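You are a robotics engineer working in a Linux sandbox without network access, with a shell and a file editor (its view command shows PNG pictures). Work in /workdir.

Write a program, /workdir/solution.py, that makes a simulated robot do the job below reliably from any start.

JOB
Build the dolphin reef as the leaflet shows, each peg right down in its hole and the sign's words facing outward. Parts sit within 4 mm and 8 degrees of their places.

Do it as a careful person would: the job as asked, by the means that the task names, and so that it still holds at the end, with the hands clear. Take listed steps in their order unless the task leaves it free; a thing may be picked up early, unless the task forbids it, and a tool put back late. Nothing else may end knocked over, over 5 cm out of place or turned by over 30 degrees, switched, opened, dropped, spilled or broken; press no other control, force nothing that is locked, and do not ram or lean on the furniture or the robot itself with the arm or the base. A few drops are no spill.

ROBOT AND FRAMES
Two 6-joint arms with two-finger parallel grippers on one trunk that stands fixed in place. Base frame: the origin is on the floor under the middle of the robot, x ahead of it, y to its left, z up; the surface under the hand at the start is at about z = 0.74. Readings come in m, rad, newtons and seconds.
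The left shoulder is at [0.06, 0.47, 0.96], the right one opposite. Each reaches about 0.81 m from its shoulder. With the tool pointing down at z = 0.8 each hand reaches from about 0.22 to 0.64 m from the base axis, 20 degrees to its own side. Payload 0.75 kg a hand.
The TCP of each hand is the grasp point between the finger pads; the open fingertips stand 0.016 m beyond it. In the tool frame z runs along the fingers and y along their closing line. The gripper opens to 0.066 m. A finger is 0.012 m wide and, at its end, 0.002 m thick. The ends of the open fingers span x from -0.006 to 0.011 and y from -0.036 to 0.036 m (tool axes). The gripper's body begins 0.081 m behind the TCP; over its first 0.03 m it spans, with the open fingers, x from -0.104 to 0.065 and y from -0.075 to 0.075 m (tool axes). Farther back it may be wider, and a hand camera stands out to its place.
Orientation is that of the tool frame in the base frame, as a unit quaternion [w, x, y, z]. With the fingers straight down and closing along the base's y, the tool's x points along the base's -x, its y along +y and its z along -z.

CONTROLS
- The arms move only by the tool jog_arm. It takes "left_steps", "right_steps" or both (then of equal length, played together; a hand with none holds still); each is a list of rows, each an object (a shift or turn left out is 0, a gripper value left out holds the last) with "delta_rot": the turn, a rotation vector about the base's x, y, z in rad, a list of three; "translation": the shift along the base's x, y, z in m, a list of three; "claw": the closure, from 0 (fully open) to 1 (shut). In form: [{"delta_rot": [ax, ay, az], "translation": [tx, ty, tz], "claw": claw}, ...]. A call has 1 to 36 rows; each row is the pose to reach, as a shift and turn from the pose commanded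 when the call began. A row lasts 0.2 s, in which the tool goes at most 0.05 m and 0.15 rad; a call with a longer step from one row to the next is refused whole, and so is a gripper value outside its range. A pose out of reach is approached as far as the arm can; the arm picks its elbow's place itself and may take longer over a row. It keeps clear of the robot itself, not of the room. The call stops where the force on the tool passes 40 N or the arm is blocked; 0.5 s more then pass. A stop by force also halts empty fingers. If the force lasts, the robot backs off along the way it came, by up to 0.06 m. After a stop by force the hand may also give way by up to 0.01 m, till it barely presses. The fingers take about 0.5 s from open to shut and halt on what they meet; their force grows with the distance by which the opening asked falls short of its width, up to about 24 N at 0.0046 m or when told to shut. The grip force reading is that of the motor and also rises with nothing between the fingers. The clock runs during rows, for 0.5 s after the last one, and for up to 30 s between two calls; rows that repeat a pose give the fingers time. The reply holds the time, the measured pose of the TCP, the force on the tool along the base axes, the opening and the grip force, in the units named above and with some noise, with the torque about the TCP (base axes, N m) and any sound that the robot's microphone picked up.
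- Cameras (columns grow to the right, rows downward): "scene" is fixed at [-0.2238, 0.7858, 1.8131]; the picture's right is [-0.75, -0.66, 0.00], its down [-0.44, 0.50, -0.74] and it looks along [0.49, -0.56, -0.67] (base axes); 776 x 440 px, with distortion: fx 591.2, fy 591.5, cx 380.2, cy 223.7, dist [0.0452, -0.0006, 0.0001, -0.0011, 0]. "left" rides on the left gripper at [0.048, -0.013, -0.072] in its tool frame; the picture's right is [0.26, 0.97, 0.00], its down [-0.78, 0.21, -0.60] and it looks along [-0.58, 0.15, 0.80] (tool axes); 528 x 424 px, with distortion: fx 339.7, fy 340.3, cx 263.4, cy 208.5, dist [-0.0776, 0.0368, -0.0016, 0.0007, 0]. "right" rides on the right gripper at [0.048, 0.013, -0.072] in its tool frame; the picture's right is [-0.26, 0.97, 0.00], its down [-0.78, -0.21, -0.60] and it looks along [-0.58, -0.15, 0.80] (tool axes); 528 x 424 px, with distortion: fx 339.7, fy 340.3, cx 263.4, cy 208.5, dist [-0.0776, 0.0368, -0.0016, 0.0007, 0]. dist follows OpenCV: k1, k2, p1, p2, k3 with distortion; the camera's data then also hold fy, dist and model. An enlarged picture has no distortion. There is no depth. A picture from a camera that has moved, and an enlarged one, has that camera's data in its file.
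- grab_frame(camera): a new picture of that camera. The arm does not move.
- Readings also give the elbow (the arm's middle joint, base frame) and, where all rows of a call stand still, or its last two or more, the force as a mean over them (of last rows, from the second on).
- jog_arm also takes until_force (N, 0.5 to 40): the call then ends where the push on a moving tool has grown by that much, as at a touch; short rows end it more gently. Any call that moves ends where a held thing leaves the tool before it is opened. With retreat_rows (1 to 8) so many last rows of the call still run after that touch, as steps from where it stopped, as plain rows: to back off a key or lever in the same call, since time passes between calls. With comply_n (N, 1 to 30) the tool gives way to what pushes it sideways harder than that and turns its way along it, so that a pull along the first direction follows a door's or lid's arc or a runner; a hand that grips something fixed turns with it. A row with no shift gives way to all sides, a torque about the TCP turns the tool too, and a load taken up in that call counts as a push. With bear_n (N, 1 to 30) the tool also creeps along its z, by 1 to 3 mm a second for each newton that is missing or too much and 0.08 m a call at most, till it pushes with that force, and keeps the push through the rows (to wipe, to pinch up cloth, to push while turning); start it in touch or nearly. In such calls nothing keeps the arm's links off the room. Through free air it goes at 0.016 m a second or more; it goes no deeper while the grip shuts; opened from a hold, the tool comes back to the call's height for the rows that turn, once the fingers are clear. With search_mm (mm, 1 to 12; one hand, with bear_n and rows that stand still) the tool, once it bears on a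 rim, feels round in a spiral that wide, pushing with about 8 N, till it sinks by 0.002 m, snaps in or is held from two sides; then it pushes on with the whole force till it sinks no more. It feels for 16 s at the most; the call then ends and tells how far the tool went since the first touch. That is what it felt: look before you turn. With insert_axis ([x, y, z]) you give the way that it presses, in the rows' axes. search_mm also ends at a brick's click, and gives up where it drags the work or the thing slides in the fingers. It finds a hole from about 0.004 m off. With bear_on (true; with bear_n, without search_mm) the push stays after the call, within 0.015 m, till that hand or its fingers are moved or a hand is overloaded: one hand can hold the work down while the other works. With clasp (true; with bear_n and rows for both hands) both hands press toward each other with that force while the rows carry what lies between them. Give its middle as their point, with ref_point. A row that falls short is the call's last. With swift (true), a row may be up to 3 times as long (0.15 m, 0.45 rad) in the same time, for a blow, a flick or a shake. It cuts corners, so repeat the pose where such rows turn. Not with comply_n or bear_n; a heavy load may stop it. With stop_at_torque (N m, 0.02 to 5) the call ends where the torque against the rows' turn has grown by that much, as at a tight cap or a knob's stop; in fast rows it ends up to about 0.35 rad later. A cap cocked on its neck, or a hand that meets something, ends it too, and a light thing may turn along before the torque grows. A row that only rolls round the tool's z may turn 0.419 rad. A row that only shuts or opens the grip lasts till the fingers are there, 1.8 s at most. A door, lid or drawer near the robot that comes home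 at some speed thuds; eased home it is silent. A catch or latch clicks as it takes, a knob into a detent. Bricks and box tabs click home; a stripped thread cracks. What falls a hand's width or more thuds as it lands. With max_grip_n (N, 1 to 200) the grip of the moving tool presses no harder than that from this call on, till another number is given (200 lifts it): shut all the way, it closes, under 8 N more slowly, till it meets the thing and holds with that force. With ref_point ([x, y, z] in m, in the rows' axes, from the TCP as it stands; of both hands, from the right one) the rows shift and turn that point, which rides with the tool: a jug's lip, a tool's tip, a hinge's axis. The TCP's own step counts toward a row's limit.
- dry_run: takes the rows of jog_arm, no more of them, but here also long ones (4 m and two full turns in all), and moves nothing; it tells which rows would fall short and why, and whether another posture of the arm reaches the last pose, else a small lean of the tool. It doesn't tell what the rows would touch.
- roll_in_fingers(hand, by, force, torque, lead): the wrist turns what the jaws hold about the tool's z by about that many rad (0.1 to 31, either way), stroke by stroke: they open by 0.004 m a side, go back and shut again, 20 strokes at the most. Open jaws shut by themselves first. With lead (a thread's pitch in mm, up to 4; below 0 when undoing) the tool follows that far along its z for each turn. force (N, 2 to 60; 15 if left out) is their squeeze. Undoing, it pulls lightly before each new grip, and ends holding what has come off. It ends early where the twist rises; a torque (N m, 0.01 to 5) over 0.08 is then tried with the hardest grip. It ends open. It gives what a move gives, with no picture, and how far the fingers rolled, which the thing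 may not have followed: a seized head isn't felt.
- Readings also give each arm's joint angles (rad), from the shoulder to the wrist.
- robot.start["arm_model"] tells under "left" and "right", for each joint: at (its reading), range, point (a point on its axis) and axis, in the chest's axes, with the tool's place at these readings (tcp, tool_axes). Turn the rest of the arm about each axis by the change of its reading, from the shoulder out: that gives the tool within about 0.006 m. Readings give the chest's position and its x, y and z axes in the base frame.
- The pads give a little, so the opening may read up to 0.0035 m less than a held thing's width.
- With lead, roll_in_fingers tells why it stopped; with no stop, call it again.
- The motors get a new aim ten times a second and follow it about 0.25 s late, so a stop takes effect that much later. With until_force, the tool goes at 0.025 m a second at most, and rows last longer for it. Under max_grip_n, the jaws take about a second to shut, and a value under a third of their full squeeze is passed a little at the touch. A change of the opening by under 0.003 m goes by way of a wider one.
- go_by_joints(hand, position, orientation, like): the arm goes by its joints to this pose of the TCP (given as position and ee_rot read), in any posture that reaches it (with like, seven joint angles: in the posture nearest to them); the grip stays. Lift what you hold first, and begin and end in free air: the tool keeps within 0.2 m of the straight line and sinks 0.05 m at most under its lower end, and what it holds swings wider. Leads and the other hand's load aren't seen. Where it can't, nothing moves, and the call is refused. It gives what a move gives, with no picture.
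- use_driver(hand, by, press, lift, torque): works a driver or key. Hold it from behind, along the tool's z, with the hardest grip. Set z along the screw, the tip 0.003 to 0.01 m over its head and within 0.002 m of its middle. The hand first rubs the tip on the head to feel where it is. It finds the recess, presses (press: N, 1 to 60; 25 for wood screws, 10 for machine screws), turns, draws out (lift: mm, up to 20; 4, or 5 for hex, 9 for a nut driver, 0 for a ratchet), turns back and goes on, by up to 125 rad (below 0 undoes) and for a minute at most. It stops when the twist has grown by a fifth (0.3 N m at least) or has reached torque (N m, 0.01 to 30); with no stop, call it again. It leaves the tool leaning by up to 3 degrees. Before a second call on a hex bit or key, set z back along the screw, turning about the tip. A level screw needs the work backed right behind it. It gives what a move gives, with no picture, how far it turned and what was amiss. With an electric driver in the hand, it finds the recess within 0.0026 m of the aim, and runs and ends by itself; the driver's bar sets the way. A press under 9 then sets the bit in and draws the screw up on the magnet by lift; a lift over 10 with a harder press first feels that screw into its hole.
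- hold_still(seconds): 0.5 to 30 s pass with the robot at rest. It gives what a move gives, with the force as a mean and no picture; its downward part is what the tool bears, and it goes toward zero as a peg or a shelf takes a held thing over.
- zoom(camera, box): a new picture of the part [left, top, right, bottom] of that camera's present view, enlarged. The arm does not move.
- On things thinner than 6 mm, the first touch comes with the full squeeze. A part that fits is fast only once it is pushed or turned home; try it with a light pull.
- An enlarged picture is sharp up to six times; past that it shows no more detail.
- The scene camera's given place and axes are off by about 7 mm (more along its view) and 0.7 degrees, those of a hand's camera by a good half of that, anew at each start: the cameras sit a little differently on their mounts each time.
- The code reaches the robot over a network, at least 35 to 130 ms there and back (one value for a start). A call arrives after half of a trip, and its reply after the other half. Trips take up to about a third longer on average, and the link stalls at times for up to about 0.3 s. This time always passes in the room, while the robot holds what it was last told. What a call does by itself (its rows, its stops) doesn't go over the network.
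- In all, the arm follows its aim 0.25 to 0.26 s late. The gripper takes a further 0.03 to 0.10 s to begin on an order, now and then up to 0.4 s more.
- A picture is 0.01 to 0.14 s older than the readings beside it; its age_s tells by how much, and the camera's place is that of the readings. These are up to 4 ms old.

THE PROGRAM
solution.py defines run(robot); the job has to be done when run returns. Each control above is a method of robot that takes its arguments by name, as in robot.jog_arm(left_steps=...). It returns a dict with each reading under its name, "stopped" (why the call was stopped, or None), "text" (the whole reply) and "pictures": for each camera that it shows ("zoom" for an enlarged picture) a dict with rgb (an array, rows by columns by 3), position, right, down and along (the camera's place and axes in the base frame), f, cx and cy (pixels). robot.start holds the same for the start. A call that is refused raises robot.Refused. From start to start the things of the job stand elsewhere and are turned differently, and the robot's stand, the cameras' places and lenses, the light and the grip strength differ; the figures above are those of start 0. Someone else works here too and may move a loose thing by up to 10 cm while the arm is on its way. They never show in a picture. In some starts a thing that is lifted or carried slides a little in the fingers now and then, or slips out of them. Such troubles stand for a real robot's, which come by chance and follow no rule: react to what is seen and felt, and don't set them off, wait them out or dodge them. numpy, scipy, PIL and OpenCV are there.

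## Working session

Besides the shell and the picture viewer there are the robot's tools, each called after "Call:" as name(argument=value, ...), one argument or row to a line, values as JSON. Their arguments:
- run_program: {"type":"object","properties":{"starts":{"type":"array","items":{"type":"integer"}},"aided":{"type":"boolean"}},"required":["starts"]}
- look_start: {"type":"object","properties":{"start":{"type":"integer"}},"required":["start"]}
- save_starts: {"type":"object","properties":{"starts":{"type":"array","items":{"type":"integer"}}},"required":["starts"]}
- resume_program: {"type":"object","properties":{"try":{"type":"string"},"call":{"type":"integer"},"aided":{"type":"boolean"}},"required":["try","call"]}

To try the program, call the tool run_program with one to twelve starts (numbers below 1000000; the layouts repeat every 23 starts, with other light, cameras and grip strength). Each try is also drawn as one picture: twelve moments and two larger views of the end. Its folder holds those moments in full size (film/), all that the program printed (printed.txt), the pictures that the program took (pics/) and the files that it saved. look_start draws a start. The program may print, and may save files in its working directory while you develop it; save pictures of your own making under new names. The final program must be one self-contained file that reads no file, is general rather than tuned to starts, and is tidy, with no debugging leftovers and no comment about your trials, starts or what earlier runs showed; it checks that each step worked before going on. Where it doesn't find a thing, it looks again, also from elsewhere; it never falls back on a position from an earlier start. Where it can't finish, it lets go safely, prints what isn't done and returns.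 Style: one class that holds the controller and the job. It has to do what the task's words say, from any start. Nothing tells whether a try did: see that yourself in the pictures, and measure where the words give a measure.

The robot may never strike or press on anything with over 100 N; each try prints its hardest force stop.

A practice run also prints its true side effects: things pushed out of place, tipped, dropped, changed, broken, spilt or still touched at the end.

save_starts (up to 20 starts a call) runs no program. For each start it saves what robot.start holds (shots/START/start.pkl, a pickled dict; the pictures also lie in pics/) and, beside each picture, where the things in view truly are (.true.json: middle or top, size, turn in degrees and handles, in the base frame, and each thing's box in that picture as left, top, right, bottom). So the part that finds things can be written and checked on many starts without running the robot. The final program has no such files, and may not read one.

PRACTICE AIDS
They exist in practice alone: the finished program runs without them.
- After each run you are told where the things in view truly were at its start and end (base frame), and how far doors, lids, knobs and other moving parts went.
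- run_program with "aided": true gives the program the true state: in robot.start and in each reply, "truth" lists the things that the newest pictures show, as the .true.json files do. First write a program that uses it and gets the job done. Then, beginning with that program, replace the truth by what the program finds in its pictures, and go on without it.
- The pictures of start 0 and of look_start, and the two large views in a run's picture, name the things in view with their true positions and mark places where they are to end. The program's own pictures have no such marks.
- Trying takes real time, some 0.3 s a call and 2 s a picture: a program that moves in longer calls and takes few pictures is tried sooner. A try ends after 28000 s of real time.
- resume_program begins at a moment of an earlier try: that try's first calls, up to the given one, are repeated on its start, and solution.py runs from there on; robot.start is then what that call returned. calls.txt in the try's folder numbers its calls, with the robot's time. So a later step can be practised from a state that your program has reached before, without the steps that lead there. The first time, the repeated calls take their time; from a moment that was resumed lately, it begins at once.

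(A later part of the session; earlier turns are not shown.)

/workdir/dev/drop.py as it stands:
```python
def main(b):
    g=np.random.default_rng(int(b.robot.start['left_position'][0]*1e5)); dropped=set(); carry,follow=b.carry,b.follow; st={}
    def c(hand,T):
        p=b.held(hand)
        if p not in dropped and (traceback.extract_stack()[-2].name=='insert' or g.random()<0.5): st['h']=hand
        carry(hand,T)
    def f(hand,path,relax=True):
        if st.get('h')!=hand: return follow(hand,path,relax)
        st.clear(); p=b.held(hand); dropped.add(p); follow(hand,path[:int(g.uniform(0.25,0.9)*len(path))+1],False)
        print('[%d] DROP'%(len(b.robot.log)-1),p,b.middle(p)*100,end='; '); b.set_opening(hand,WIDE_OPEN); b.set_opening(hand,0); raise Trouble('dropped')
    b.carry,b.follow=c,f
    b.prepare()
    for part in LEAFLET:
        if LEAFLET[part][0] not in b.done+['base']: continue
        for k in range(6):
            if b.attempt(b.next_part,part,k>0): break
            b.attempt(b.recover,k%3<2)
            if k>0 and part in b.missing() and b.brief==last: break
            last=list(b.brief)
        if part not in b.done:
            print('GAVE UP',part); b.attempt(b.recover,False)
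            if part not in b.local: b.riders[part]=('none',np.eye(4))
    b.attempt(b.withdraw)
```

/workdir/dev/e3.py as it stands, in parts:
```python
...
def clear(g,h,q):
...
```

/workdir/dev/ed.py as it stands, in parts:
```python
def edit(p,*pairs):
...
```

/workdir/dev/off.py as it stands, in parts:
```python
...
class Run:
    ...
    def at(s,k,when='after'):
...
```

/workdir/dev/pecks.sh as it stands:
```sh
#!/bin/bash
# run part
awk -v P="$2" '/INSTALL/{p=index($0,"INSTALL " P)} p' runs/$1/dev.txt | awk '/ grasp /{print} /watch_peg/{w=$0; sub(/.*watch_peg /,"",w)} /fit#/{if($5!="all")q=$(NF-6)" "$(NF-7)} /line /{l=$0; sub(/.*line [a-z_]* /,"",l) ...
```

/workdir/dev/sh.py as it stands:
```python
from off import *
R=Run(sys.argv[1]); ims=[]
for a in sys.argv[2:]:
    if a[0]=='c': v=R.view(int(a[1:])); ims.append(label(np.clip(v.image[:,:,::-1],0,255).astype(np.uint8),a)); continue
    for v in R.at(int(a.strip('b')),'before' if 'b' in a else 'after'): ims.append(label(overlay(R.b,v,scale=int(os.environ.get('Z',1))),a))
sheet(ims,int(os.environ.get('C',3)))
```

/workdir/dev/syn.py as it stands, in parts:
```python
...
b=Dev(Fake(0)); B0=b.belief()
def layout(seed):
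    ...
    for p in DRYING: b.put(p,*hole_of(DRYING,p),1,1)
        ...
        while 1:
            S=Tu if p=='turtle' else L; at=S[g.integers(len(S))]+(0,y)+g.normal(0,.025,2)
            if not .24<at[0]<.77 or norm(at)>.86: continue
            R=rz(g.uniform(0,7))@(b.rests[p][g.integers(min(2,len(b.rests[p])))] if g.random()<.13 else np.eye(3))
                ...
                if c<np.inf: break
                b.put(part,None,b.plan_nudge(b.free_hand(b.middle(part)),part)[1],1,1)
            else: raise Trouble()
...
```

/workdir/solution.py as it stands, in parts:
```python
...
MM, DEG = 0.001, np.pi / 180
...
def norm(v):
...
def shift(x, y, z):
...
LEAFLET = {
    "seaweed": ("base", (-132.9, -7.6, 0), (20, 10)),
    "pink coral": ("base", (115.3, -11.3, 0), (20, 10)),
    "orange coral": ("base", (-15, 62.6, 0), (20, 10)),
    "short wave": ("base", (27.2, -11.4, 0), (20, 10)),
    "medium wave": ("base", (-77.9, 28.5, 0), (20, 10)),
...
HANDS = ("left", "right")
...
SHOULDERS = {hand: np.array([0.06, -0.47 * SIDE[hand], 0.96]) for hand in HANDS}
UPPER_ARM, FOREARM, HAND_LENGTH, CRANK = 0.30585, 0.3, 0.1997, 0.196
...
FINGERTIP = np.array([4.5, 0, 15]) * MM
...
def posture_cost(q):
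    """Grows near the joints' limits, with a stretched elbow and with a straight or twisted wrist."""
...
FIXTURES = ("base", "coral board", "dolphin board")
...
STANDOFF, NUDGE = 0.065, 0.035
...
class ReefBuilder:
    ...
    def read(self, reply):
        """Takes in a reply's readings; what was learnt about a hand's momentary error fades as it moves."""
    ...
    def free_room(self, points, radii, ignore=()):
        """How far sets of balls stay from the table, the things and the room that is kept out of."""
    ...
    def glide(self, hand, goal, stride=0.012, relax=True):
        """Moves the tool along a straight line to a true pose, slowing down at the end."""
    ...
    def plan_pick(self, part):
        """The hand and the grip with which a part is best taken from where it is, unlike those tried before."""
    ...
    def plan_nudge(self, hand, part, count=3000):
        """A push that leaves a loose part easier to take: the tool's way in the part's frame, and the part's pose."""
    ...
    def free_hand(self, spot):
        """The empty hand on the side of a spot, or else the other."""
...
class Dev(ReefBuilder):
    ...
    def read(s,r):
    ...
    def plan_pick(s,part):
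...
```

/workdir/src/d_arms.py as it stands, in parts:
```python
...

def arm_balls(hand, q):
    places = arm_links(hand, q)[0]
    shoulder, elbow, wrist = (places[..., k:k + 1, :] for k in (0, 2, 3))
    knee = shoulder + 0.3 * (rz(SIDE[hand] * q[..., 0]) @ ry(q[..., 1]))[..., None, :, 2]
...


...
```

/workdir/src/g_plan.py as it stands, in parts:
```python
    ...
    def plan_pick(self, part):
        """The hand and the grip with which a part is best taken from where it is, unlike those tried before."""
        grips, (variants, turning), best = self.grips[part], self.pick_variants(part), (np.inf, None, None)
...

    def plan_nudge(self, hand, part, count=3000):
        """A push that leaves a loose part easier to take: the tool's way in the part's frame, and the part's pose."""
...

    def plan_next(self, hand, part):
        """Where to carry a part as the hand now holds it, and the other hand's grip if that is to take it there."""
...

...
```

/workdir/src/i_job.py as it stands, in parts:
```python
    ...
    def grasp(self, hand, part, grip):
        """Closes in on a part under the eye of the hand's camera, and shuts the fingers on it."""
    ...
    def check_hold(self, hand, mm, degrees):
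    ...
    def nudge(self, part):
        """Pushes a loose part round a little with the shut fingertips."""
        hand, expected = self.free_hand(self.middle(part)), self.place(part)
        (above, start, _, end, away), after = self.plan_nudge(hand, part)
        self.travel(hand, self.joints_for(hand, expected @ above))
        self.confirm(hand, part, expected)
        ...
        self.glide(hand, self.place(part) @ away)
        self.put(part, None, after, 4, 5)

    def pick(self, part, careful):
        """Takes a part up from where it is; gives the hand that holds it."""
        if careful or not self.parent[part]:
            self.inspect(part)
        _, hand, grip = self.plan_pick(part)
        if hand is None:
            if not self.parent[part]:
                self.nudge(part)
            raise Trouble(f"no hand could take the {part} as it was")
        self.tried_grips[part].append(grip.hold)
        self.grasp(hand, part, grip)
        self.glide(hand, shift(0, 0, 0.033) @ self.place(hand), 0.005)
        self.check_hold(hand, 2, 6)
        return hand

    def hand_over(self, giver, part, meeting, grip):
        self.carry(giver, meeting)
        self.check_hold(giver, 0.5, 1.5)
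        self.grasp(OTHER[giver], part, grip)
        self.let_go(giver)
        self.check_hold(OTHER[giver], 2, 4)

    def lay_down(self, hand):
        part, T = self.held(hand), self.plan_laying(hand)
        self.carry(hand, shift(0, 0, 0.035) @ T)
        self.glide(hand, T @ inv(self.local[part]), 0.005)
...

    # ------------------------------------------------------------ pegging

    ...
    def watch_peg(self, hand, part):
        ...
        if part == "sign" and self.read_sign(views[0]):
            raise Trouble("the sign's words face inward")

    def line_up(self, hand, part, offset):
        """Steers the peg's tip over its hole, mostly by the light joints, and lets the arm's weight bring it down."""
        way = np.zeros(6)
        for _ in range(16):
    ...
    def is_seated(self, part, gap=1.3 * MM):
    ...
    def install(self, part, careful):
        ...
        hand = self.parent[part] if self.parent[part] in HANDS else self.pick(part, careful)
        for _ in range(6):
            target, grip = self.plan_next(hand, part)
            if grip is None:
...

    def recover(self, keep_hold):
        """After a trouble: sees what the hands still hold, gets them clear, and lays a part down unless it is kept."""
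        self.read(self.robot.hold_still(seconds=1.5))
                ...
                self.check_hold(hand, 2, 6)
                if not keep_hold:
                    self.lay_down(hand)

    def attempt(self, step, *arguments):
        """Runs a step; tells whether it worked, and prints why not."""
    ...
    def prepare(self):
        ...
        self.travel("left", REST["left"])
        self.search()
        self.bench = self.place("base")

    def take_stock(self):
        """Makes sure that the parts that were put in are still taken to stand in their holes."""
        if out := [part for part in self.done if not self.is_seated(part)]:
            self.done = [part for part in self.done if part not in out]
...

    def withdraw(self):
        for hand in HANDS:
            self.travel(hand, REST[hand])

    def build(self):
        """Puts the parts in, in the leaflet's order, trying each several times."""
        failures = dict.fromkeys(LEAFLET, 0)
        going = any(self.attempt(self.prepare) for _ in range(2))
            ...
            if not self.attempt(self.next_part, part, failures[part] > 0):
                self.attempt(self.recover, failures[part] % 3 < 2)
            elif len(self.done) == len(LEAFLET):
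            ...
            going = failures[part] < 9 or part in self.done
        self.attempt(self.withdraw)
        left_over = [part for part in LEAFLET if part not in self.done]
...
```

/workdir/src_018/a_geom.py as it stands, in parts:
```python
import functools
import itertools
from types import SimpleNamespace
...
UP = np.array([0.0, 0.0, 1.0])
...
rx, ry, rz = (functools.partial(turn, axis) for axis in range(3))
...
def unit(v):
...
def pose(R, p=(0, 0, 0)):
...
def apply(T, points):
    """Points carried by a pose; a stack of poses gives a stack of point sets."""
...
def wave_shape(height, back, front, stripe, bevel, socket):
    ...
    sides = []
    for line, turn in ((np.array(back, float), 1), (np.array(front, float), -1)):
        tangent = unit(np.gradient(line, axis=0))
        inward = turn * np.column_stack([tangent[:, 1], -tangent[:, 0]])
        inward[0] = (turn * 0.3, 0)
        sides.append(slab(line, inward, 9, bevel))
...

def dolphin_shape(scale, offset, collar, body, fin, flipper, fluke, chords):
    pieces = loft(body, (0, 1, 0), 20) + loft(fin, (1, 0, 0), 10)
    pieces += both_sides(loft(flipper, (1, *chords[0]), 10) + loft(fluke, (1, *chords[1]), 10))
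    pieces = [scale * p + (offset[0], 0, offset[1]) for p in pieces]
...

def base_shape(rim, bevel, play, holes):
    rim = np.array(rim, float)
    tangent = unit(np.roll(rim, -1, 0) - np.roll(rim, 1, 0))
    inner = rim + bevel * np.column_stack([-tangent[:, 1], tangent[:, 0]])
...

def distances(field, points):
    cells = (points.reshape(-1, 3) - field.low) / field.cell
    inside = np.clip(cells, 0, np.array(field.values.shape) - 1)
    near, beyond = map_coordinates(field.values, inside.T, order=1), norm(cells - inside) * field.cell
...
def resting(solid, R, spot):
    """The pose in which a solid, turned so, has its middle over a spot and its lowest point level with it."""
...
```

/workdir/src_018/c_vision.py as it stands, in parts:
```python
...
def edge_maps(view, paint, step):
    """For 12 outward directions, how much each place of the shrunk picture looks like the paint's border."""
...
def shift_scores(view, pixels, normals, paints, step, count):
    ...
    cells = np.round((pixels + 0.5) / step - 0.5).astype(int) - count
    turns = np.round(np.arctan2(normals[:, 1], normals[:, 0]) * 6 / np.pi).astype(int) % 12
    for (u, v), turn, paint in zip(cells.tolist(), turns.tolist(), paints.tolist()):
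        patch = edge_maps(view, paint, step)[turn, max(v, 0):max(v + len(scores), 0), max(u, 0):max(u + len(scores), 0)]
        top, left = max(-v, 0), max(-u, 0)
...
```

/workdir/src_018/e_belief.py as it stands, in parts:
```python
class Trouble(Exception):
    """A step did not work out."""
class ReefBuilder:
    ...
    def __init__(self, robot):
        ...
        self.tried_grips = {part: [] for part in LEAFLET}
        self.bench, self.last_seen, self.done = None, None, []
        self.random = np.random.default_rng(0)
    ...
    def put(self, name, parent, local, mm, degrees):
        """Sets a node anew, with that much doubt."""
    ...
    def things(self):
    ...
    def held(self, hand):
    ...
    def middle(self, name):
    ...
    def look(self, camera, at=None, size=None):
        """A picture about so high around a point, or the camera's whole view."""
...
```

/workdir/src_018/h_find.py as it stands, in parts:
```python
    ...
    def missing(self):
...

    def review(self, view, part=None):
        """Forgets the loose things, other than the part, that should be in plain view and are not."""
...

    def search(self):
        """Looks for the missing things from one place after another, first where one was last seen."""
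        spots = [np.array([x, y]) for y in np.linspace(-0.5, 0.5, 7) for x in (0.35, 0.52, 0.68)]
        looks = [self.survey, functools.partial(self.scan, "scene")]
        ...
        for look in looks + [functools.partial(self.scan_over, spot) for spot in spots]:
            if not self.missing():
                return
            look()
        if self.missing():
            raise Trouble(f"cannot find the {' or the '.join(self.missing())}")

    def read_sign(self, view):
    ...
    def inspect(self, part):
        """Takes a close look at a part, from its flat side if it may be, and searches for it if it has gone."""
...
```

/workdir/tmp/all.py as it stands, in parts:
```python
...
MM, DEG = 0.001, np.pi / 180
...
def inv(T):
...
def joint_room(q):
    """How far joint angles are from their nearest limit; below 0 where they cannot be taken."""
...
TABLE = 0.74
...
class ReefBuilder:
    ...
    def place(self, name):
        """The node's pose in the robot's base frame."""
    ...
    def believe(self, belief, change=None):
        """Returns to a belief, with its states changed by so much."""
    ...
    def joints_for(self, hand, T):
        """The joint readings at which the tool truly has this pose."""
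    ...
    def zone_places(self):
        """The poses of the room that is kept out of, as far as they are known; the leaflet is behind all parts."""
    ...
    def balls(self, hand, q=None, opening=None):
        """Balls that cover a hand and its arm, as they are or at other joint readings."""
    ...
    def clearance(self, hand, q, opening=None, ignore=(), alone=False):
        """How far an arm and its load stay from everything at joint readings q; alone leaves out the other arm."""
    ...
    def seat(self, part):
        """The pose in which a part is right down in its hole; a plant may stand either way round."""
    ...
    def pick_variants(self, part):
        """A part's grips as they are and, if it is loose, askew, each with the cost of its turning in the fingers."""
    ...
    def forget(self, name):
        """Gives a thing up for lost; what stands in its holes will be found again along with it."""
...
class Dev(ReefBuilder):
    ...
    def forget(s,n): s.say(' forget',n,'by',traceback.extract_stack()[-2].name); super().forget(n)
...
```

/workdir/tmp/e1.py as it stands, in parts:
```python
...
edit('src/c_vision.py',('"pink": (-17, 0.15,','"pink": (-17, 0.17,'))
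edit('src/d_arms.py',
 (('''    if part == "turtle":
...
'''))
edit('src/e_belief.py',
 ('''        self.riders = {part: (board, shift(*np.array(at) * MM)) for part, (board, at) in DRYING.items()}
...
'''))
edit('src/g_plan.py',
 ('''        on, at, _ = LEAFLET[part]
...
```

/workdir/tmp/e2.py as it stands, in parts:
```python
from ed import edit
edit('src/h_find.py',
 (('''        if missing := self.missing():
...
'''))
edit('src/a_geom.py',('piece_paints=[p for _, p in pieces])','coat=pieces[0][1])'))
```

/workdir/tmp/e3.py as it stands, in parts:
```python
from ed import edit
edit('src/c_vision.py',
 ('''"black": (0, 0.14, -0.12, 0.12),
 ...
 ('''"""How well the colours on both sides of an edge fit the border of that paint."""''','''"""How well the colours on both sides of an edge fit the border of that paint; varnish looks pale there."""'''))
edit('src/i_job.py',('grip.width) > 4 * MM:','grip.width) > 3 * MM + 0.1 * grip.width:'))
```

```bash
cd /workdir && bash dev/pecks.sh 020_start165 seaweed | cut -c1-170; bash dev/pecks.sh 020_start171 orange | cut -c1-170; grep "travel" runs/020_start171/dev.txt | awk -F'[][ ]' '$2>195 && $2<215'; Z=1 C=3 ./py dev/sh.py 020_start165 74 85 59 56
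```

```text
[28 57s] grasp left seaweed at [ 0. 0. 20.] z [ 0.8 0. -0.6] y [0. 1. 0.] open 32.00
[47 98s] grasp right seaweed at [ 0. 0. 48.] z [-0.8 0. -0.6] y [ 0. -1. -0.] open 32.00
hold [ 4.1 -0.2 -11.4 -1.5 -43. 0.1] n 1 touch [ 0.8 -0.6 -0.4 -0.1 -0.8 -0.2] end [-0.5 0.9 1.2 0. 0.6 -0.1] [0.1, 0.0, 7.8]
hold [ 3.3 -0.2 -13.5 -1.4 -43.1 0.1] n 2 touch [-0.2 -0.3 -0.5 -0.1 -0.6 -0.4] end [-0.4 -0.1 1.4 -0.1 0.8 -0. ] [-18.4, -10.1, 14.3]
hold [ 3.2 -0.2 -13.8 -1.3 -42.8 -0. ] n 3 touch [ 0.1 0.7 1.9 0.1 -0.2 0.1] end [-1.1 2.1 0.9 0.3 0.5 0. ] [-0.8, -2.4, 7.7]
hold [ 3.8 -0.1 -13.9 -0.9 -43.5 0.2] n 3 touch [ 0.5 0.3 0.1 0.1 -0.9 -0.4] end [-0.7 1.2 2.9 0. 0.7 -0.2] [-11.9, -6.8, 12.9]
hold [ 3.7 -0.2 -13.9 -1.1 -43.7 0. ] n 6 touch [-0.9 1. 2.3 0.1 -0. -0.5] end [-1.2 1. 3.5 0.3 0.7 -0.2] [-7.5, -3.1, 9.2]
hold [ 3.7 -0.1 -13.9 -1. -43.5 -0.2] n 11 touch [ 0.5 0. 1.6 0.6 -0.2 -0.7] end [ 1.3 0.2 2.5 -0. 0.4 -0.4] [-18.0, -11.6, 13.2]
hold [ 3.4 -0.1 -14. -1.1 -42.7 -0.4] n 8 touch [-1. 1.2 1.4 1.2 -0.4 -1.3] end [ 0.4 -1.4 0.6 -0.2 0.3 -0.3] [-19.8, -9.5, 11.2]
hold [ 3.2 -0.1 -14. -1.1 -42.7 -0.5] n 3 touch [-0.3 -0.4 -0.7 0.7 -0.8 -1.4] end [ 1.4 -1.8 0.2 -0.2 0.3 -0.2] [-18.7, -10.3, 12.0]
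hold [ 3.5 -0.1 -13.9 -1.1 -42.4 -0.4] n 14 touch [ 1.4 -0.2 -0.8 1.1 -0.5 -0.7] end [ 1.9 -0.7 0.1 0. 0.3 -0.5] [-18.5, -10.9, 12.5]
[172 292s] grasp left seaweed at [ 0. 0. 20.] z [ 0.8 0. -0.6] y [0. 1. 0.] open 32.00
hold [-0.3 -0. 1. 0.3 0.2 0.4] n 4 touch [-0.7 -0.8 -0.6 -0.4 0.3 0.2] end [ -0.3 0.4 -11.6 -0.1 0.2 -0. ] [-16.7, 11.7, 5.0]
final [ 0.2 0.4 -12.8 -0.4 0.2 -0.1] hold [-0.4 0. 0.9 0.1 -0.3 0.4]
[150 273s] grasp left orange coral at [25. 0. 30.] z [-0.3 0. -0.9] y [0. 1. 0.] open 32.00
[175 322s] grasp left orange coral at [ 0. 0. 44.] z [-0.6 0. -0.8] y [ 0. -1. -0.] open 32.00
[191 364s] grasp right orange coral at [ 0. 0. 34.] z [ 0. 0.9 -0.3] y [-1. -0. -0.] open 66.00
hold [-0.7 0. -0.3 -0.1 -0.2 0.1] n 6 touch [-0.3 -0.8 -0.4 -0.2 0.4 0. ] end [-0.4 3. -0.9 0.8 0. 0. ] [-11.4, -14.4, 10.1]
hold [-0.6 0. -0.2 -0.1 -0.4 0.2] n 12 touch [-0.3 -0.5 -0.2 0.1 -0.1 0. ] end [-0.6 3.2 -1.2 0.6 -0.2 0.2] [-12.6, -14.4, 10.0]
hold [-0.6 0. -0.1 -0.1 -2.8 0.3] n 7 touch [-0.7 -0.9 -0.4 0. -0.2 0.3] end [-0.3 3.6 -1.4 1. 0. -0. ] [-12.0, -13.9, 10.8]
hold [-0.5 0.1 -0.2 -0.4 -3.4 0.4] n 6 touch [ 1.3 0.9 -0.3 -0.2 -0.3 -0.1] end [-0.4 3.7 -0.8 1. -0.4 -0.2] [-11.0, -14.3, 11.2]
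hold [-0.6 0. -0.1 -0.3 -6.3 0.6] n 7 touch [-2.3 -0.1 2.3 -0.1 0.5 0.1] end [-2.7 3.2 -0.4 0.7 0.3 -0.2] [-9.5, -10.5, 10.3]
hold [-0.6 0.1 -0.1 -0.2 -8.2 0.6] n 3 touch [ 1.8 -0.8 -0.9 -0.3 0.1 -0. ] end [ 0.4 1.3 -7.8 0. -0. -0.3] [-8.1, -8.4, 7.0]
hold [ -0.7 0.1 -0.2 -0.4 -12.1 1. ] n 13 touch [-1.7 0.4 -0. -0. 0.2 0.3] end [-2.4 2. 0.3 0.7 0.2 0.2] [-8.2, -9.8, 10.8]
hold [ -0.8 0. -0.1 -0.4 -12.3 0.9] n 4 touch [-1.2 -1.4 -0.2 -0.5 0.2 0.3] end [-2.6 3.1 0.2 0.6 0.3 0. ] [-10.6, -12.0, 12.3]
hold [ -0.8 0.1 -0.1 -0.5 -13.1 1. ] n 9 touch [ 1.2 0.2 0.4 -0.1 0.2 0. ] end [-2.3 2.9 2.3 1.1 0.6 -0.3] [-12.8, -14.9, 13.8]
[332 574s] grasp left orange coral at [ 0. 0. 11.] z [0.6 0. 0.8] y [0. 1. 0.] open 32.00
[347 598s] grasp right orange coral at [ 0. 0. 34.] z [ 0. 0.9 -0.5] y [-1. -0. -0.] open 66.00
hold [ 1.7 0.1 0.3 -0.6 0.2 0.2] n 3 touch [ 0.6 -0.3 -1.5 -0.6 0.1 0.2] end [ 0.3 -0.2 -9.3 -0.1 0. -0. ] [-11.1, -15.3, 5.1]
final [ -0.3 0. -12.7 -1.6 -0. 0.3] hold [ 1.6 0.1 0.4 -0.4 -1.8 0.4]
[204 389s]   travel left [ 0. -3. 17.  0. 15.  0.] gap 30 0.1s
[206 399s]   travel right [  9.  10.  11. -15.   8.  19.] gap 23 0.1s
[208 408s]   travel left [ 5.  9. 12. 14.  7. 22.] gap 26 0.1s
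```

View /workdir/tmp/m.png

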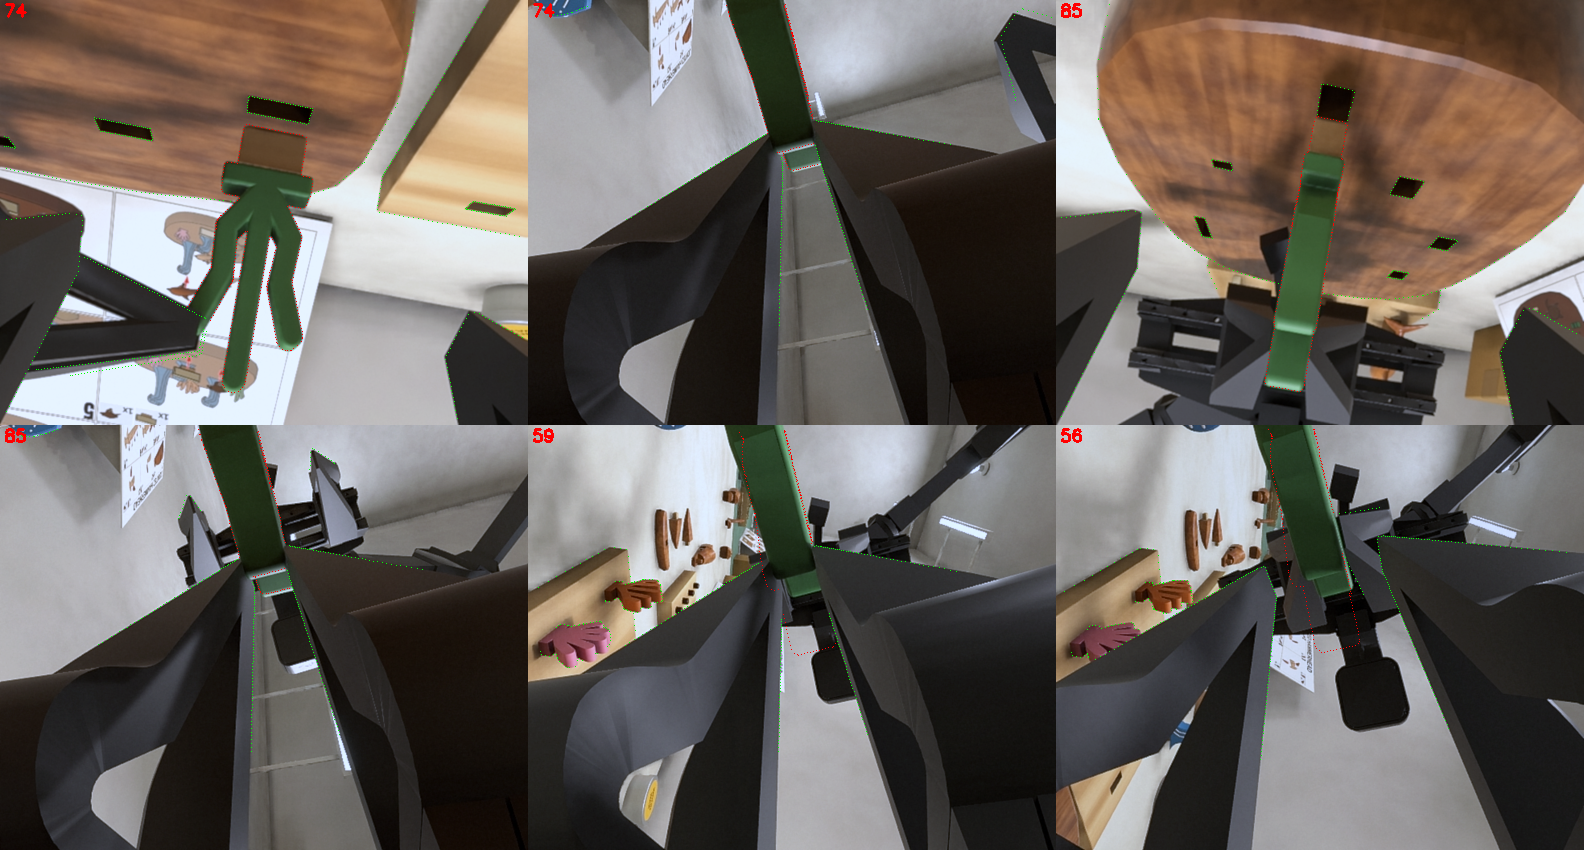

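```bash
cd /workdir && for d in runs/01[678]_* runs/020*; do echo -n "${d: -3}:$(grep -m1 PREPARED $d/dev.txt | cut -d' ' -f1 | tr -d '[')/$(grep -c ' forget .* by \(inspect\|review\|confirm\|watch_peg\)' $d/dev.txt) "; done; echo; cat > tmp/q.py <<'E'
from off import *
r=Run('020_start165'); b=r.b
for k in (60,66,70,74):
    r.at(k); b.bench=b.place('base'); q=b.joints_for('right',b.seat('seaweed')@inv(b.local['seaweed'])); print(k,b.clearance('right',q[None],ignore=('seaweed',),alone=True)*1000,joint_room(q))
E
./py tmp/q.py
```

```text
138:20/0 140:48/1 141:20/0 143:35/0 144:16/0 145:23/0 146:17/0 147:17/0 148:24/1 149:32/0 150:24/1 151:23/0 152:32/0 153:35/1 154:22/2 155:30/0 139:25/0 142:29/0 156:47/0 157:18/0 158:16/0 159:39/1 160:17/0 162:25/8 165:25/1 171:19/1 174:20/1 
60 [30.] 0.1189254192634277
66 [2.3] 0.050970520926460594
70 [-19.4] -0.045597753595471024
74 [-17.6] -0.0429523759475996
```

```bash
cd /workdir && cat > tmp/e.py <<'E'
from ed import edit
edit('src/e_belief.py',
('self.bench, self.last_seen, self.done = None, None, []','self.bench, self.last_seen, self.unfound, self.done = None, None, set(), []'))
edit('src/h_find.py',
('''            if not self.missing():
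                return
            look()
        if self.missing():
            raise Trouble(f"cannot find the {' or the '.join(self.missing())}")
''','''            if self.wanted():
                look()
        if self.wanted():
            self.unfound = set(self.missing())
            raise Trouble(f"cannot find the {' or the '.join(self.missing())}")
'''),
('''    def review(self''','''    def wanted(self):
        """The missing things, but for those that have been searched for in vain and are not needed yet."""
        return set(self.missing()) - self.unfound

    def review(self'''),
('''            if not self.missing():
                return
        raise Trouble(f"the {part} cannot be made out")''','''            if part in self.local and not self.wanted():
                return
        raise Trouble(f"the {part} cannot be made out")'''),
('''    def search(self):
        """Looks for the missing things from one place after another, first where one was last seen."""
''','''    def search(self, *needed):
        """Looks for the missing things from one place after another, first where one was last seen."""
        if not set(needed) <= set(self.local):
            self.unfound.clear()
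'''),
('''            self.search()
            T, spot''','''            self.search(part)
            T, spot'''))
edit('src/i_job.py',
(('    def pick(self','    def hand_over'),'''    def pick(self, part, careful):
        """Takes a part up from where it is; gives the hand that holds it, or None where no hand can take it."""
        if careful or not self.parent[part]:
            self.inspect(part)
        _, hand, grip = self.plan_pick(part)
        if hand:
            self.tried_grips[part].append(grip.hold)
            self.grasp(hand, part, grip)
            self.glide(hand, shift(0, 0, 0.033) @ self.place(hand), 0.005)
            self.check_hold(hand, 2, 6)
        return hand

    def make_room(self, part):
        """Pushes a part that no hand can take round a little, or else lays the nearest waiting part aside."""
        near = sorted((norm(self.middle(other) - self.middle(part)), other) for other in self.things()
                      if other not in (part, *self.done, *FIXTURES))
        if self.parent[part] or not self.nudge(part):
            if near and near[0][0] < 0.15 and (hand := self.pick(near[0][1], careful=True)):
                self.lay_down(hand)

'''),
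('''        """Pushes a loose part round a little with the shut fingertips."""''','''        """Pushes a loose part with the shut fingertips; tells whether there was room for that."""'''),
('''        (above, start, _, end, away), after = self.plan_nudge(hand, part)
''','''        plan = self.plan_nudge(hand, part)
        if plan is None:
            return False
        (above, start, _, end, away), after = plan
'''),
('''        self.put(part, None, after, 4, 5)
''','''        self.put(part, None, after, 4, 5)
        return True
'''),
('''        for _ in range(6):
            target, grip''','''        if hand is None:
            self.make_room(part)
            raise Trouble(f"no hand could take the {part} as it was")
        for _ in range(6):
            target, grip'''),
('''            raise Trouble("the sign's words face inward")
''','''            raise Trouble("the sign's words face inward")
        q = self.joints_for(hand, self.seat(part) @ inv(self.local[part]))
        if joint_room(q) < -0.06 or self.clearance(hand, q[None], ignore=(part,), alone=True) < -6 * MM:
            raise Trouble(f"the {part} cannot be pushed home as it is held")
'''),
('''        self.search()
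        self.bench = self.place("base")
''','''        self.search("base")
        self.bench = self.place("base")
'''),
('''        if out := [part for part in self.done if not self.is_seated(part)]:''','''        if out := [part for part in self.done if part not in self.local or not self.is_seated(part)]:'''),
('''        self.search()
        self.take_stock()
''','''        """Puts a part in, unless it is in already; a careful try takes nothing about it on trust."""
        self.empty_hands(keep=part)
        self.search(part, *self.done, "base")
        self.take_stock()
'''),
('''    def recover(self, keep_hold):
        """After a trouble: sees what the hands still hold, gets them clear, and lays a part down unless it is kept."""''','''    def recover(self, keep):
        """After a trouble: sees what the hands still hold, gets them clear, and empties them of all but one part."""'''),
('''                if not keep_hold:
                    self.lay_down(hand)
''','''        self.empty_hands(keep)
'''),
('''    # ------------------------------------------------------------ pegging''','''    def empty_hands(self, keep=None):
        for hand in HANDS:
            if self.held(hand) not in (None, keep):
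                self.lay_down(hand)

    # ------------------------------------------------------------ pegging'''),
('''    def withdraw(self):
''','''    def withdraw(self):
        self.empty_hands()
'''),
('self.attempt(self.recover, failures[part] % 3 < 2)','self.attempt(self.recover, part if failures[part] % 3 < 2 else None)'))
E
./py tmp/e.py; sed -i 's/b.attempt(b.recover,k%3<2)/b.attempt(b.recover,part if k%3<2 else None)/; s/b.recover,False/b.recover,None/' dev/drop.py dev/nudge.py; ./mk && awk 'length>120{print FILENAME": "FNR": "length}' src/*.py; python3 -m pyflakes solution.py 2>&1 | head; cat tmp/t.py; time ./py tmp/t.py 4 | tail -5
```

```text
1996 solution.py
python3.13: No module named pyflakes
from fake import *
os.chdir('/workdir/tmp')
b=Dev(Fake(int(sys.argv[1]))); b.from_truth(); b.robot.robot.b=b
for p,(bd,at) in DRYING.items(): b.attach(p,bd)
b.fit=lambda v,n,*a:.7; b.agreement=lambda *a,**k:.7; b.read_sign=lambda v:False
def seated(p,*a):
    ok=norm((b.place(p)-b.seat(p))[:3,3])<.008
    if ok and b.parent[p] not in HANDS: b.local[p]=inv(b.place(b.parent[p]))@b.seat(p)
    return ok
b.is_seated=seated
h=b.pick('seaweed',False); b.recover(False)
b.build(); b.close()
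The dolphin reef is built.
sea 3 l p1 52s | pincor 8 lr p1 71s | oracor 10 lr p1 82s | showav 10 lr p1 66s | medwav 5 r p1 55s | talwav 2 r p1 53s | sig 0 r p1 49s | tur 1 r p1 55s | smadol 1 r p1 45s | meddol 1 r p1 48s | lardol 3 r p1 38s
real 38 s, cpu 38 s
real	0m38.529s
user	0m36.220s
sys	0m2.276s
```

```bash
cd /workdir && cat > tmp/e.py <<'E'
from ed import edit
edit('src/g_plan.py',
(('    def plan_nudge(','    def plan_next'),'''    def plan_nudge(self, hand, part):
        """A push that leaves a loose part easier to take, or None: the tool's way in its frame, and its pose after."""
        T, middle, radius = self.place(part), self.middle(part), self.solids[part].radius
        middle[2] = apply(T, self.corners[part])[:, 2].min() + 9 * MM
        heading, lever, lead, bearing, lean, roll = self.random.uniform(-1, 1, (6, 3000))

        # Level lines through the part: where the fingertips meet it, and whether squarely enough not to slide off.
        tracks = pose(rz(np.pi * heading), middle) @ shift(0, radius * lever, 0)
        lines, ways = apply(tracks, np.outer(np.arange(-radius - 0.01, radius, 2 * MM), (1, 0, 0))), tracks[:, :3, 0]
        gaps = distances(self.fields[part], apply(inv(T), lines))
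        touches = lines[np.arange(len(lines)), (gaps < 5 * MM).argmax(1)]
        square = distances(self.fields[part], apply(inv(T), touches - 10 * MM * ways)) > 12 * MM

        reach = middle - SHOULDERS[hand]
        R = rz(np.arctan2(reach[1], reach[0]) + 0.6 * bearing) @ ry(2.5 + 0.45 * lean) @ rz(1.6 * roll)
        starts, ends = touches - (0.04 + 0.02 * lead[:, None]) * ways, touches + NUDGE * ways
        tools = pose(R, np.array([starts, starts, touches, ends, ends])) @ shift(*-FINGERTIP)
        tools[::4] = tools[::4] @ shift(0, 0, -STANDOFF)
        spins = np.cross(touches - middle, NUDGE * ways)[:, 2] / (norm(touches - middle) ** 2 + 0.4 * radius ** 2)
        after = pose(rz(spins), ends) @ shift(*-touches.T) @ T

        q, best = self.joints_for(hand, tools), (np.inf, None)
        for k in np.flatnonzero(square & (gaps.min(1) < 0) & np.isfinite(posture_cost(q).max(0))):
            if min(self.clearance(hand, q[:2, k], 0).min(), self.clearance(hand, q[2:, k], 0, (part,)).min()) > 2 * MM:
                corners, grips = apply(after[k], self.corners[part]), after[k] @ self.grips[part].pose
                wrists = apply(grips[grips[:, 2, 2] < -0.6], -HAND_LENGTH * UP[None])
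                room = self.free_room(np.array([corners, corners + 0.03 * UP]), 0, (part,))
                cost = norm(wrists - SHOULDERS[hand]).min() - room @ (3, 1)
                if cost < best[0]:
                    best = cost, (inv(T) @ tools[:, k], after[k])
        return best[1]

'''),
('''        """The hand and the grip with which a part is best taken from where it is, unlike those tried before."""''',
 '''        """The best way to take a part from where it is, unlike those tried before: its cost, the hand and the grip."""'''))
edit('src/i_job.py',
('''    def withdraw(self):
        self.empty_hands()
''','''    def withdraw(self):
'''),
('''        self.attempt(self.withdraw)''','''        self.attempt(self.empty_hands)
        self.attempt(self.withdraw)'''),
('''        failures = dict.fromkeys(LEAFLET, 0)''','''        tries = dict.fromkeys(LEAFLET, 0)'''))
s=open('src/i_job.py').read().replace('failures[part]','tries[part]'); open('src/i_job.py','w').write(s)
edit('src/a_geom.py',('import functools\n','''"""Builds the dolphin reef with two arms.

The base, the drying boards and the parts are found by fitting their shapes to the edges in the hands' pictures; the
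same fits show where the soft arms and their cameras truly are. In the leaflet's order each part is taken up, passed
from hand to hand where its hole calls for another grip, and pegged in while the free hand's camera watches. Each step
is checked; after a trouble the part is looked for and tried again.
"""
import functools
'''),
('''    for line, turn in ((np.array(back, float), 1), (np.array(front, float), -1)):
        tangent = unit(np.gradient(line, axis=0))
        inward = turn * np.column_stack([tangent[:, 1], -tangent[:, 0]])
        inward[0] = (turn * 0.3, 0)''','''    for line, side in ((np.array(back, float), 1), (np.array(front, float), -1)):
        tangent = unit(np.gradient(line, axis=0))
        inward = side * np.column_stack([tangent[:, 1], -tangent[:, 0]])
        inward[0] = (side * 0.3, 0)'''))
edit('src/c_vision.py',
('''    turns = np.round(np.arctan2''','''    ways = np.round(np.arctan2'''),
('''    for (u, v), turn, paint in zip(cells.tolist(), turns.tolist(), paints.tolist()):
        patch = edge_maps(view, paint, step)[turn,''','''    for (u, v), way, paint in zip(cells.tolist(), ways.tolist(), paints.tolist()):
        patch = edge_maps(view, paint, step)[way,'''))
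s=open('dev/syn.py').read().replace("b.put(part,None,b.plan_nudge(b.free_hand(b.middle(part)),part)[1],1,1)","n=b.plan_nudge(b.free_hand(b.middle(part)),part)\n                if n is None: raise Trouble()\n                b.put(part,None,n[1],1,1)").replace("norm(at)>.86","min(norm(at-S[:2]) for S in SHOULDERS.values())>.72"); open('dev/syn.py','w').write(s)
E
./py tmp/e.py; ./mk; awk 'length>120{print FILENAME": "FNR": "length}' src/*.py; cat > dev/lint.py <<'E'
import ast,re,collections
s=open('/workdir/solution.py').read(); t=ast.parse(s)
use=collections.Counter(n.id if isinstance(n,ast.Name) else n.attr for n in ast.walk(t) if isinstance(n,(ast.Name,ast.Attribute)) and isinstance(n.ctx,ast.Load))
for n in ast.walk(t):
    if isinstance(n,(ast.FunctionDef,ast.ClassDef)):
        if not use[n.name] and n.name not in('run','__init__'): print('unused def',n.name)
    if isinstance(n,ast.FunctionDef):
        L={x.id for x in ast.walk(n) if isinstance(x,ast.Name) and isinstance(x.ctx,ast.Load)}
        for v in {x.id for x in ast.walk(n) if isinstance(x,ast.Name) and isinstance(x.ctx,ast.Store)}|{a.arg for a in n.args.args}:
            if v not in L and v!='_': print('unused',v,'in',n.name)
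        if not ast.get_docstring(n) and n.end_lineno-n.lineno>4: print('nodoc',n.name)
    if isinstance(n,ast.Attribute) and isinstance(n.ctx,ast.Store) and not use[n.attr]: print('unused attr',n.attr)
    if isinstance(n,ast.Call) and getattr(n.func,'id','')=='SimpleNamespace':
        for k in n.keywords:
            if not re.search(r'\.'+k.arg+r'\b',s): print('unused field',k.arg)
for n in t.body:
    for x in ast.walk(n) if isinstance(n,ast.Assign) else []:
        if isinstance(x,ast.Name) and isinstance(x.ctx,ast.Store) and not use[x.id]: print('unused const',x.id)
    if isinstance(n,(ast.Import,ast.ImportFrom)):
        for a in n.names:
            if not use[a.asname or a.name]: print('unused import',a.name)
E
./py dev/lint.py; (./py dev/syn.py 200 260 2 > tmp/s2.txt 2>&1 &) ; timeout 560 ./py dev/syn.py 201 260 2 > tmp/s3.txt 2>&1; cat tmp/s[23].txt | wc -l; grep -h "N\|Error" tmp/s[23].txt
```

```text
2007 solution.py
nodoc dolphin_shape
nodoc base_shape
nodoc distances
nodoc arm_balls
nodoc __init__
nodoc hand_over
nodoc lay_down
42
202  1  9 10  9 N15  2  0  7  1  1  3
217 NONE(seaweed [75. 26.] yaw 1 tilt 0)  8 11 10  4  8  0  1  1  4  3
239  3  8  8  3 15 10  0 NONE(turtle [ 72. -32.] yaw 17 tilt 43)  2  4  3
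```

```bash
cd /workdir && cat > tmp/sl4.py <<'E'
from syn import *
for seed,part in ((217,'seaweed'),(239,'turtle')):
    layout(seed)
    for p in LEAFLET:
        if p==part: break
        seat(p)
    h=b.free_hand(b.middle(part)); T=b.place(part); print(seed,{p:np.round(b.middle(p)[:2]*100) for p in b.things() if norm(b.middle(p)-b.middle(part))<.2})
    for G in b.pick_variants(part)[0]:
        best=(-1,''); n=0; G=G[G.opening>0]
        tools=T@G.pose; q=b.joints_for(h,np.array([tools,shift(0,0,.035)@tools,tools@shift(0,0,-.02),tools@shift(0,0,-STANDOFF)]))
        cc=posture_cost(q).max(0)
        for k in np.flatnonzero(np.isfinite(cc)):
            g=G[k]; P,R=b.balls(h,q[:,k],g.opening); P=P.reshape(-1,3); R=np.tile(R,4); n+=1
            o={'table':P[:,2]-TABLE-R}
            if o['table'].min()<best[0]: continue
            for nm in b.things():
                if nm!=part: o[nm]=distances(b.fields[nm],apply(inv(b.place(nm)),P))-R
            for nm,Z in b.zone_places().items(): pl=b.zones[nm].planes[0]@inv(Z); o[nm]=(P@pl[:,:3].T+pl[:,3]).max(-1)-R
            w=min(o,key=lambda nm:o[nm].min())
            best=max(best,(o[w].min(),'%s ball %d at %s dip %.0f'%(w,o[w].argmin()%83,apply(g.pose,FINGERTIP)*1000,np.arcsin(-(T@g.pose)[2,2])/DEG)))
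        print('    ',n,'%.1f'%(best[0]*1000),best[1])
    near=sorted((norm(b.middle(o)-b.middle(part)),o) for o in LEAFLET if o!=part and b.parent[o]!='base')[0][1]; print(near,b.plan_pick(near)[0]); b.forget(near); print(b.plan_pick(part)[0])
E
./py tmp/sl4.py
```

```text
217 {'seaweed': array([75., 26.]), 'medium wave': array([70., 24.])}
     52 -2.7 medium wave ball 40 at [ 0.  0. 60.] dip 50
     32 -6.6 medium wave ball 40 at [ 0.  0. 60.] dip 50
     14 -7.7 medium wave ball 40 at [ 0. -0. 60.] dip 50
     55 -7.8 medium wave ball 40 at [ 0.  0. 60.] dip 50
     33 -6.7 medium wave ball 32 at [-0. -0. 60.] dip 30
     30 -1.9 medium wave ball 30 at [ 2.8  0.  44. ] dip 43
     8 -3.1 medium wave ball 29 at [ 2.8 -0.  44. ] dip 35
     10 -11.4 tall wave ball 82 at [ 2.7  0.  44. ] dip 26
     13 -11.0 medium wave ball 28 at [ 2.8  0.  44. ] dip 43
medium wave 2.391367591118526
2.1393845477855784
239 {'turtle': array([ 72., -32.]), 'small dolphin': array([ 59., -42.]), 'medium dolphin': array([ 56., -29.]), 'large dolphin': array([ 65., -32.]), 'dolphin board': array([ 57., -35.])}
     102 -5.0 large dolphin ball 70 at [ 2.3  0.7 10.3] dip 60
     87 -4.4 large dolphin ball 70 at [ 2.3  0.3 11.7] dip 61
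     129 -4.1 large dolphin ball 70 at [ 2.3 -0.  13.1] dip 60
     78 -5.3 large dolphin ball 70 at [ 1.5  2.2 10. ] dip 61
     50 -7.4 large dolphin ball 43 at [1.3 2.2 9.7] dip 64
     164 -5.6 large dolphin ball 70 at [ 2.3  0.7 10.3] dip 60
     99 -7.0 large dolphin ball 62 at [ 1.5 -1.3 12.2] dip 58
     94 -12.7 large dolphin ball 37 at [ 2.5  0.2 11.8] dip 37
     49 -12.6 large dolphin ball 62 at [ 0.5 -1.7  8.5] dip 53
     78 -4.0 large dolphin ball 70 at [ 1.7  2.1 10.3] dip 60
     112 -3.3 small dolphin ball 69 at [ 1.7  2.1 10.3] dip 61
     151 -3.6 small dolphin ball 69 at [ 2.3  0.7 10.3] dip 61
     71 -6.5 large dolphin ball 70 at [ 1.8 -1.4 12.8] dip 64
large dolphin 3.111474744881329
17.50222772033156
```

```bash
cd /workdir && cat > tmp/e.py <<'E'
from ed import edit
edit('src/g_plan.py',
('''    def plan_nudge(self, hand, part):
        """A push that leaves a loose part easier to take, or None: the tool's way in its frame, and its pose after."""
''','''    def blocker(self, part):
        """A waiting part nearby without which this one could be taken, or None."""
        belief = self.belief()
        for other in self.things():
            if other not in (part, *self.done, *FIXTURES) and norm(self.middle(other) - self.middle(part)) < 0.2:
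                del self.local[other]
                hand = self.plan_pick(part)[1]
                self.believe(belief)
                if hand:
                    return other
        return None

    def plan_nudge(self, hand, part):
        """A push that leaves a loose part easier to take: the tool's way in the part's frame, and its pose after."""
'''),
('''                    best = cost, (inv(T) @ tools[:, k], after[k])
        return best[1]
''','''                    best = cost, inv(T) @ tools[:, k], after[k]
        if best[0] == np.inf:
            raise Trouble(f"no hand can get at the {part}")
        return best[1:]
'''),
('q, best = self.joints_for(hand, tools), (np.inf, None)','q, best = self.joints_for(hand, tools), (np.inf, None, None)'))
edit('src/i_job.py',
(('    def make_room(','    def hand_over'),'''    def make_room(self, part):
        """Lays aside what keeps the hands from a part, or else pushes the part round a little."""
        if (other := self.blocker(part)) and (hand := self.pick(other, careful=True)):
            self.lay_down(hand)
        elif not self.parent[part]:
            self.nudge(part)

'''),
('''        """Pushes a loose part with the shut fingertips; tells whether there was room for that."""''','''        """Pushes a loose part with the shut fingertips."""'''),
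('''        plan = self.plan_nudge(hand, part)
        if plan is None:
            return False
        (above, start, _, end, away), after = plan
''','''        (above, start, _, end, away), after = self.plan_nudge(hand, part)
'''),
('''        self.put(part, None, after, 4, 5)
        return True
''','''        self.put(part, None, after, 4, 5)
'''),
('''    def hand_over(self, giver, part, meeting, grip):
''','''    def hand_over(self, giver, part, meeting, grip):
        """Holds a part out at the meeting pose for the other hand to take."""
'''),
('''    def lay_down(self, hand):
''','''    def lay_down(self, hand):
        """Leaves the hand's part at rest on the table."""
'''))
edit('src/a_geom.py',
('fluke, chords):\n','fluke, chords):\n    """A dolphin on its collar; the sections are those of the medium one."""\n'),
('def base_shape(rim, bevel, play, holes):\n','def base_shape(rim, bevel, play, holes):\n    """The slab within its rim, with its top at z = 0 and holes (x, y, length, width)."""\n'),
('def distances(field, points):\n','def distances(field, points):\n    """How far points are from a field\'s solid; beyond the grid this errs on the near side."""\n'))
edit('src/d_arms.py',('def arm_balls(hand, q):\n','def arm_balls(hand, q):\n    """Balls that cover the upper arm and the forearm."""\n'))
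s=open('dev/syn.py').read().replace("n=b.plan_nudge(","if o:=b.blocker(part): b.put(o,None,resting(b.solids[o],b.rests[o][0],np.array([.3,-.1,TABLE])),1,1); out.append('B'); continue\n                n=b.plan_nudge("); open('dev/syn.py','w').write(s)
E
./py tmp/e.py; cat > dev/aside.py <<'E'
def main(b):
    pp=b.prepare
    def prep():
        pp()
        if b.middle('turtle')[0]>0.65:
            for p in ('large dolphin','medium wave'): b.attempt(lambda: b.lay_down(b.pick(p,True)))
    b.prepare=prep; b.build()
E
./mk aside
```

```text
2135 solution.py
```

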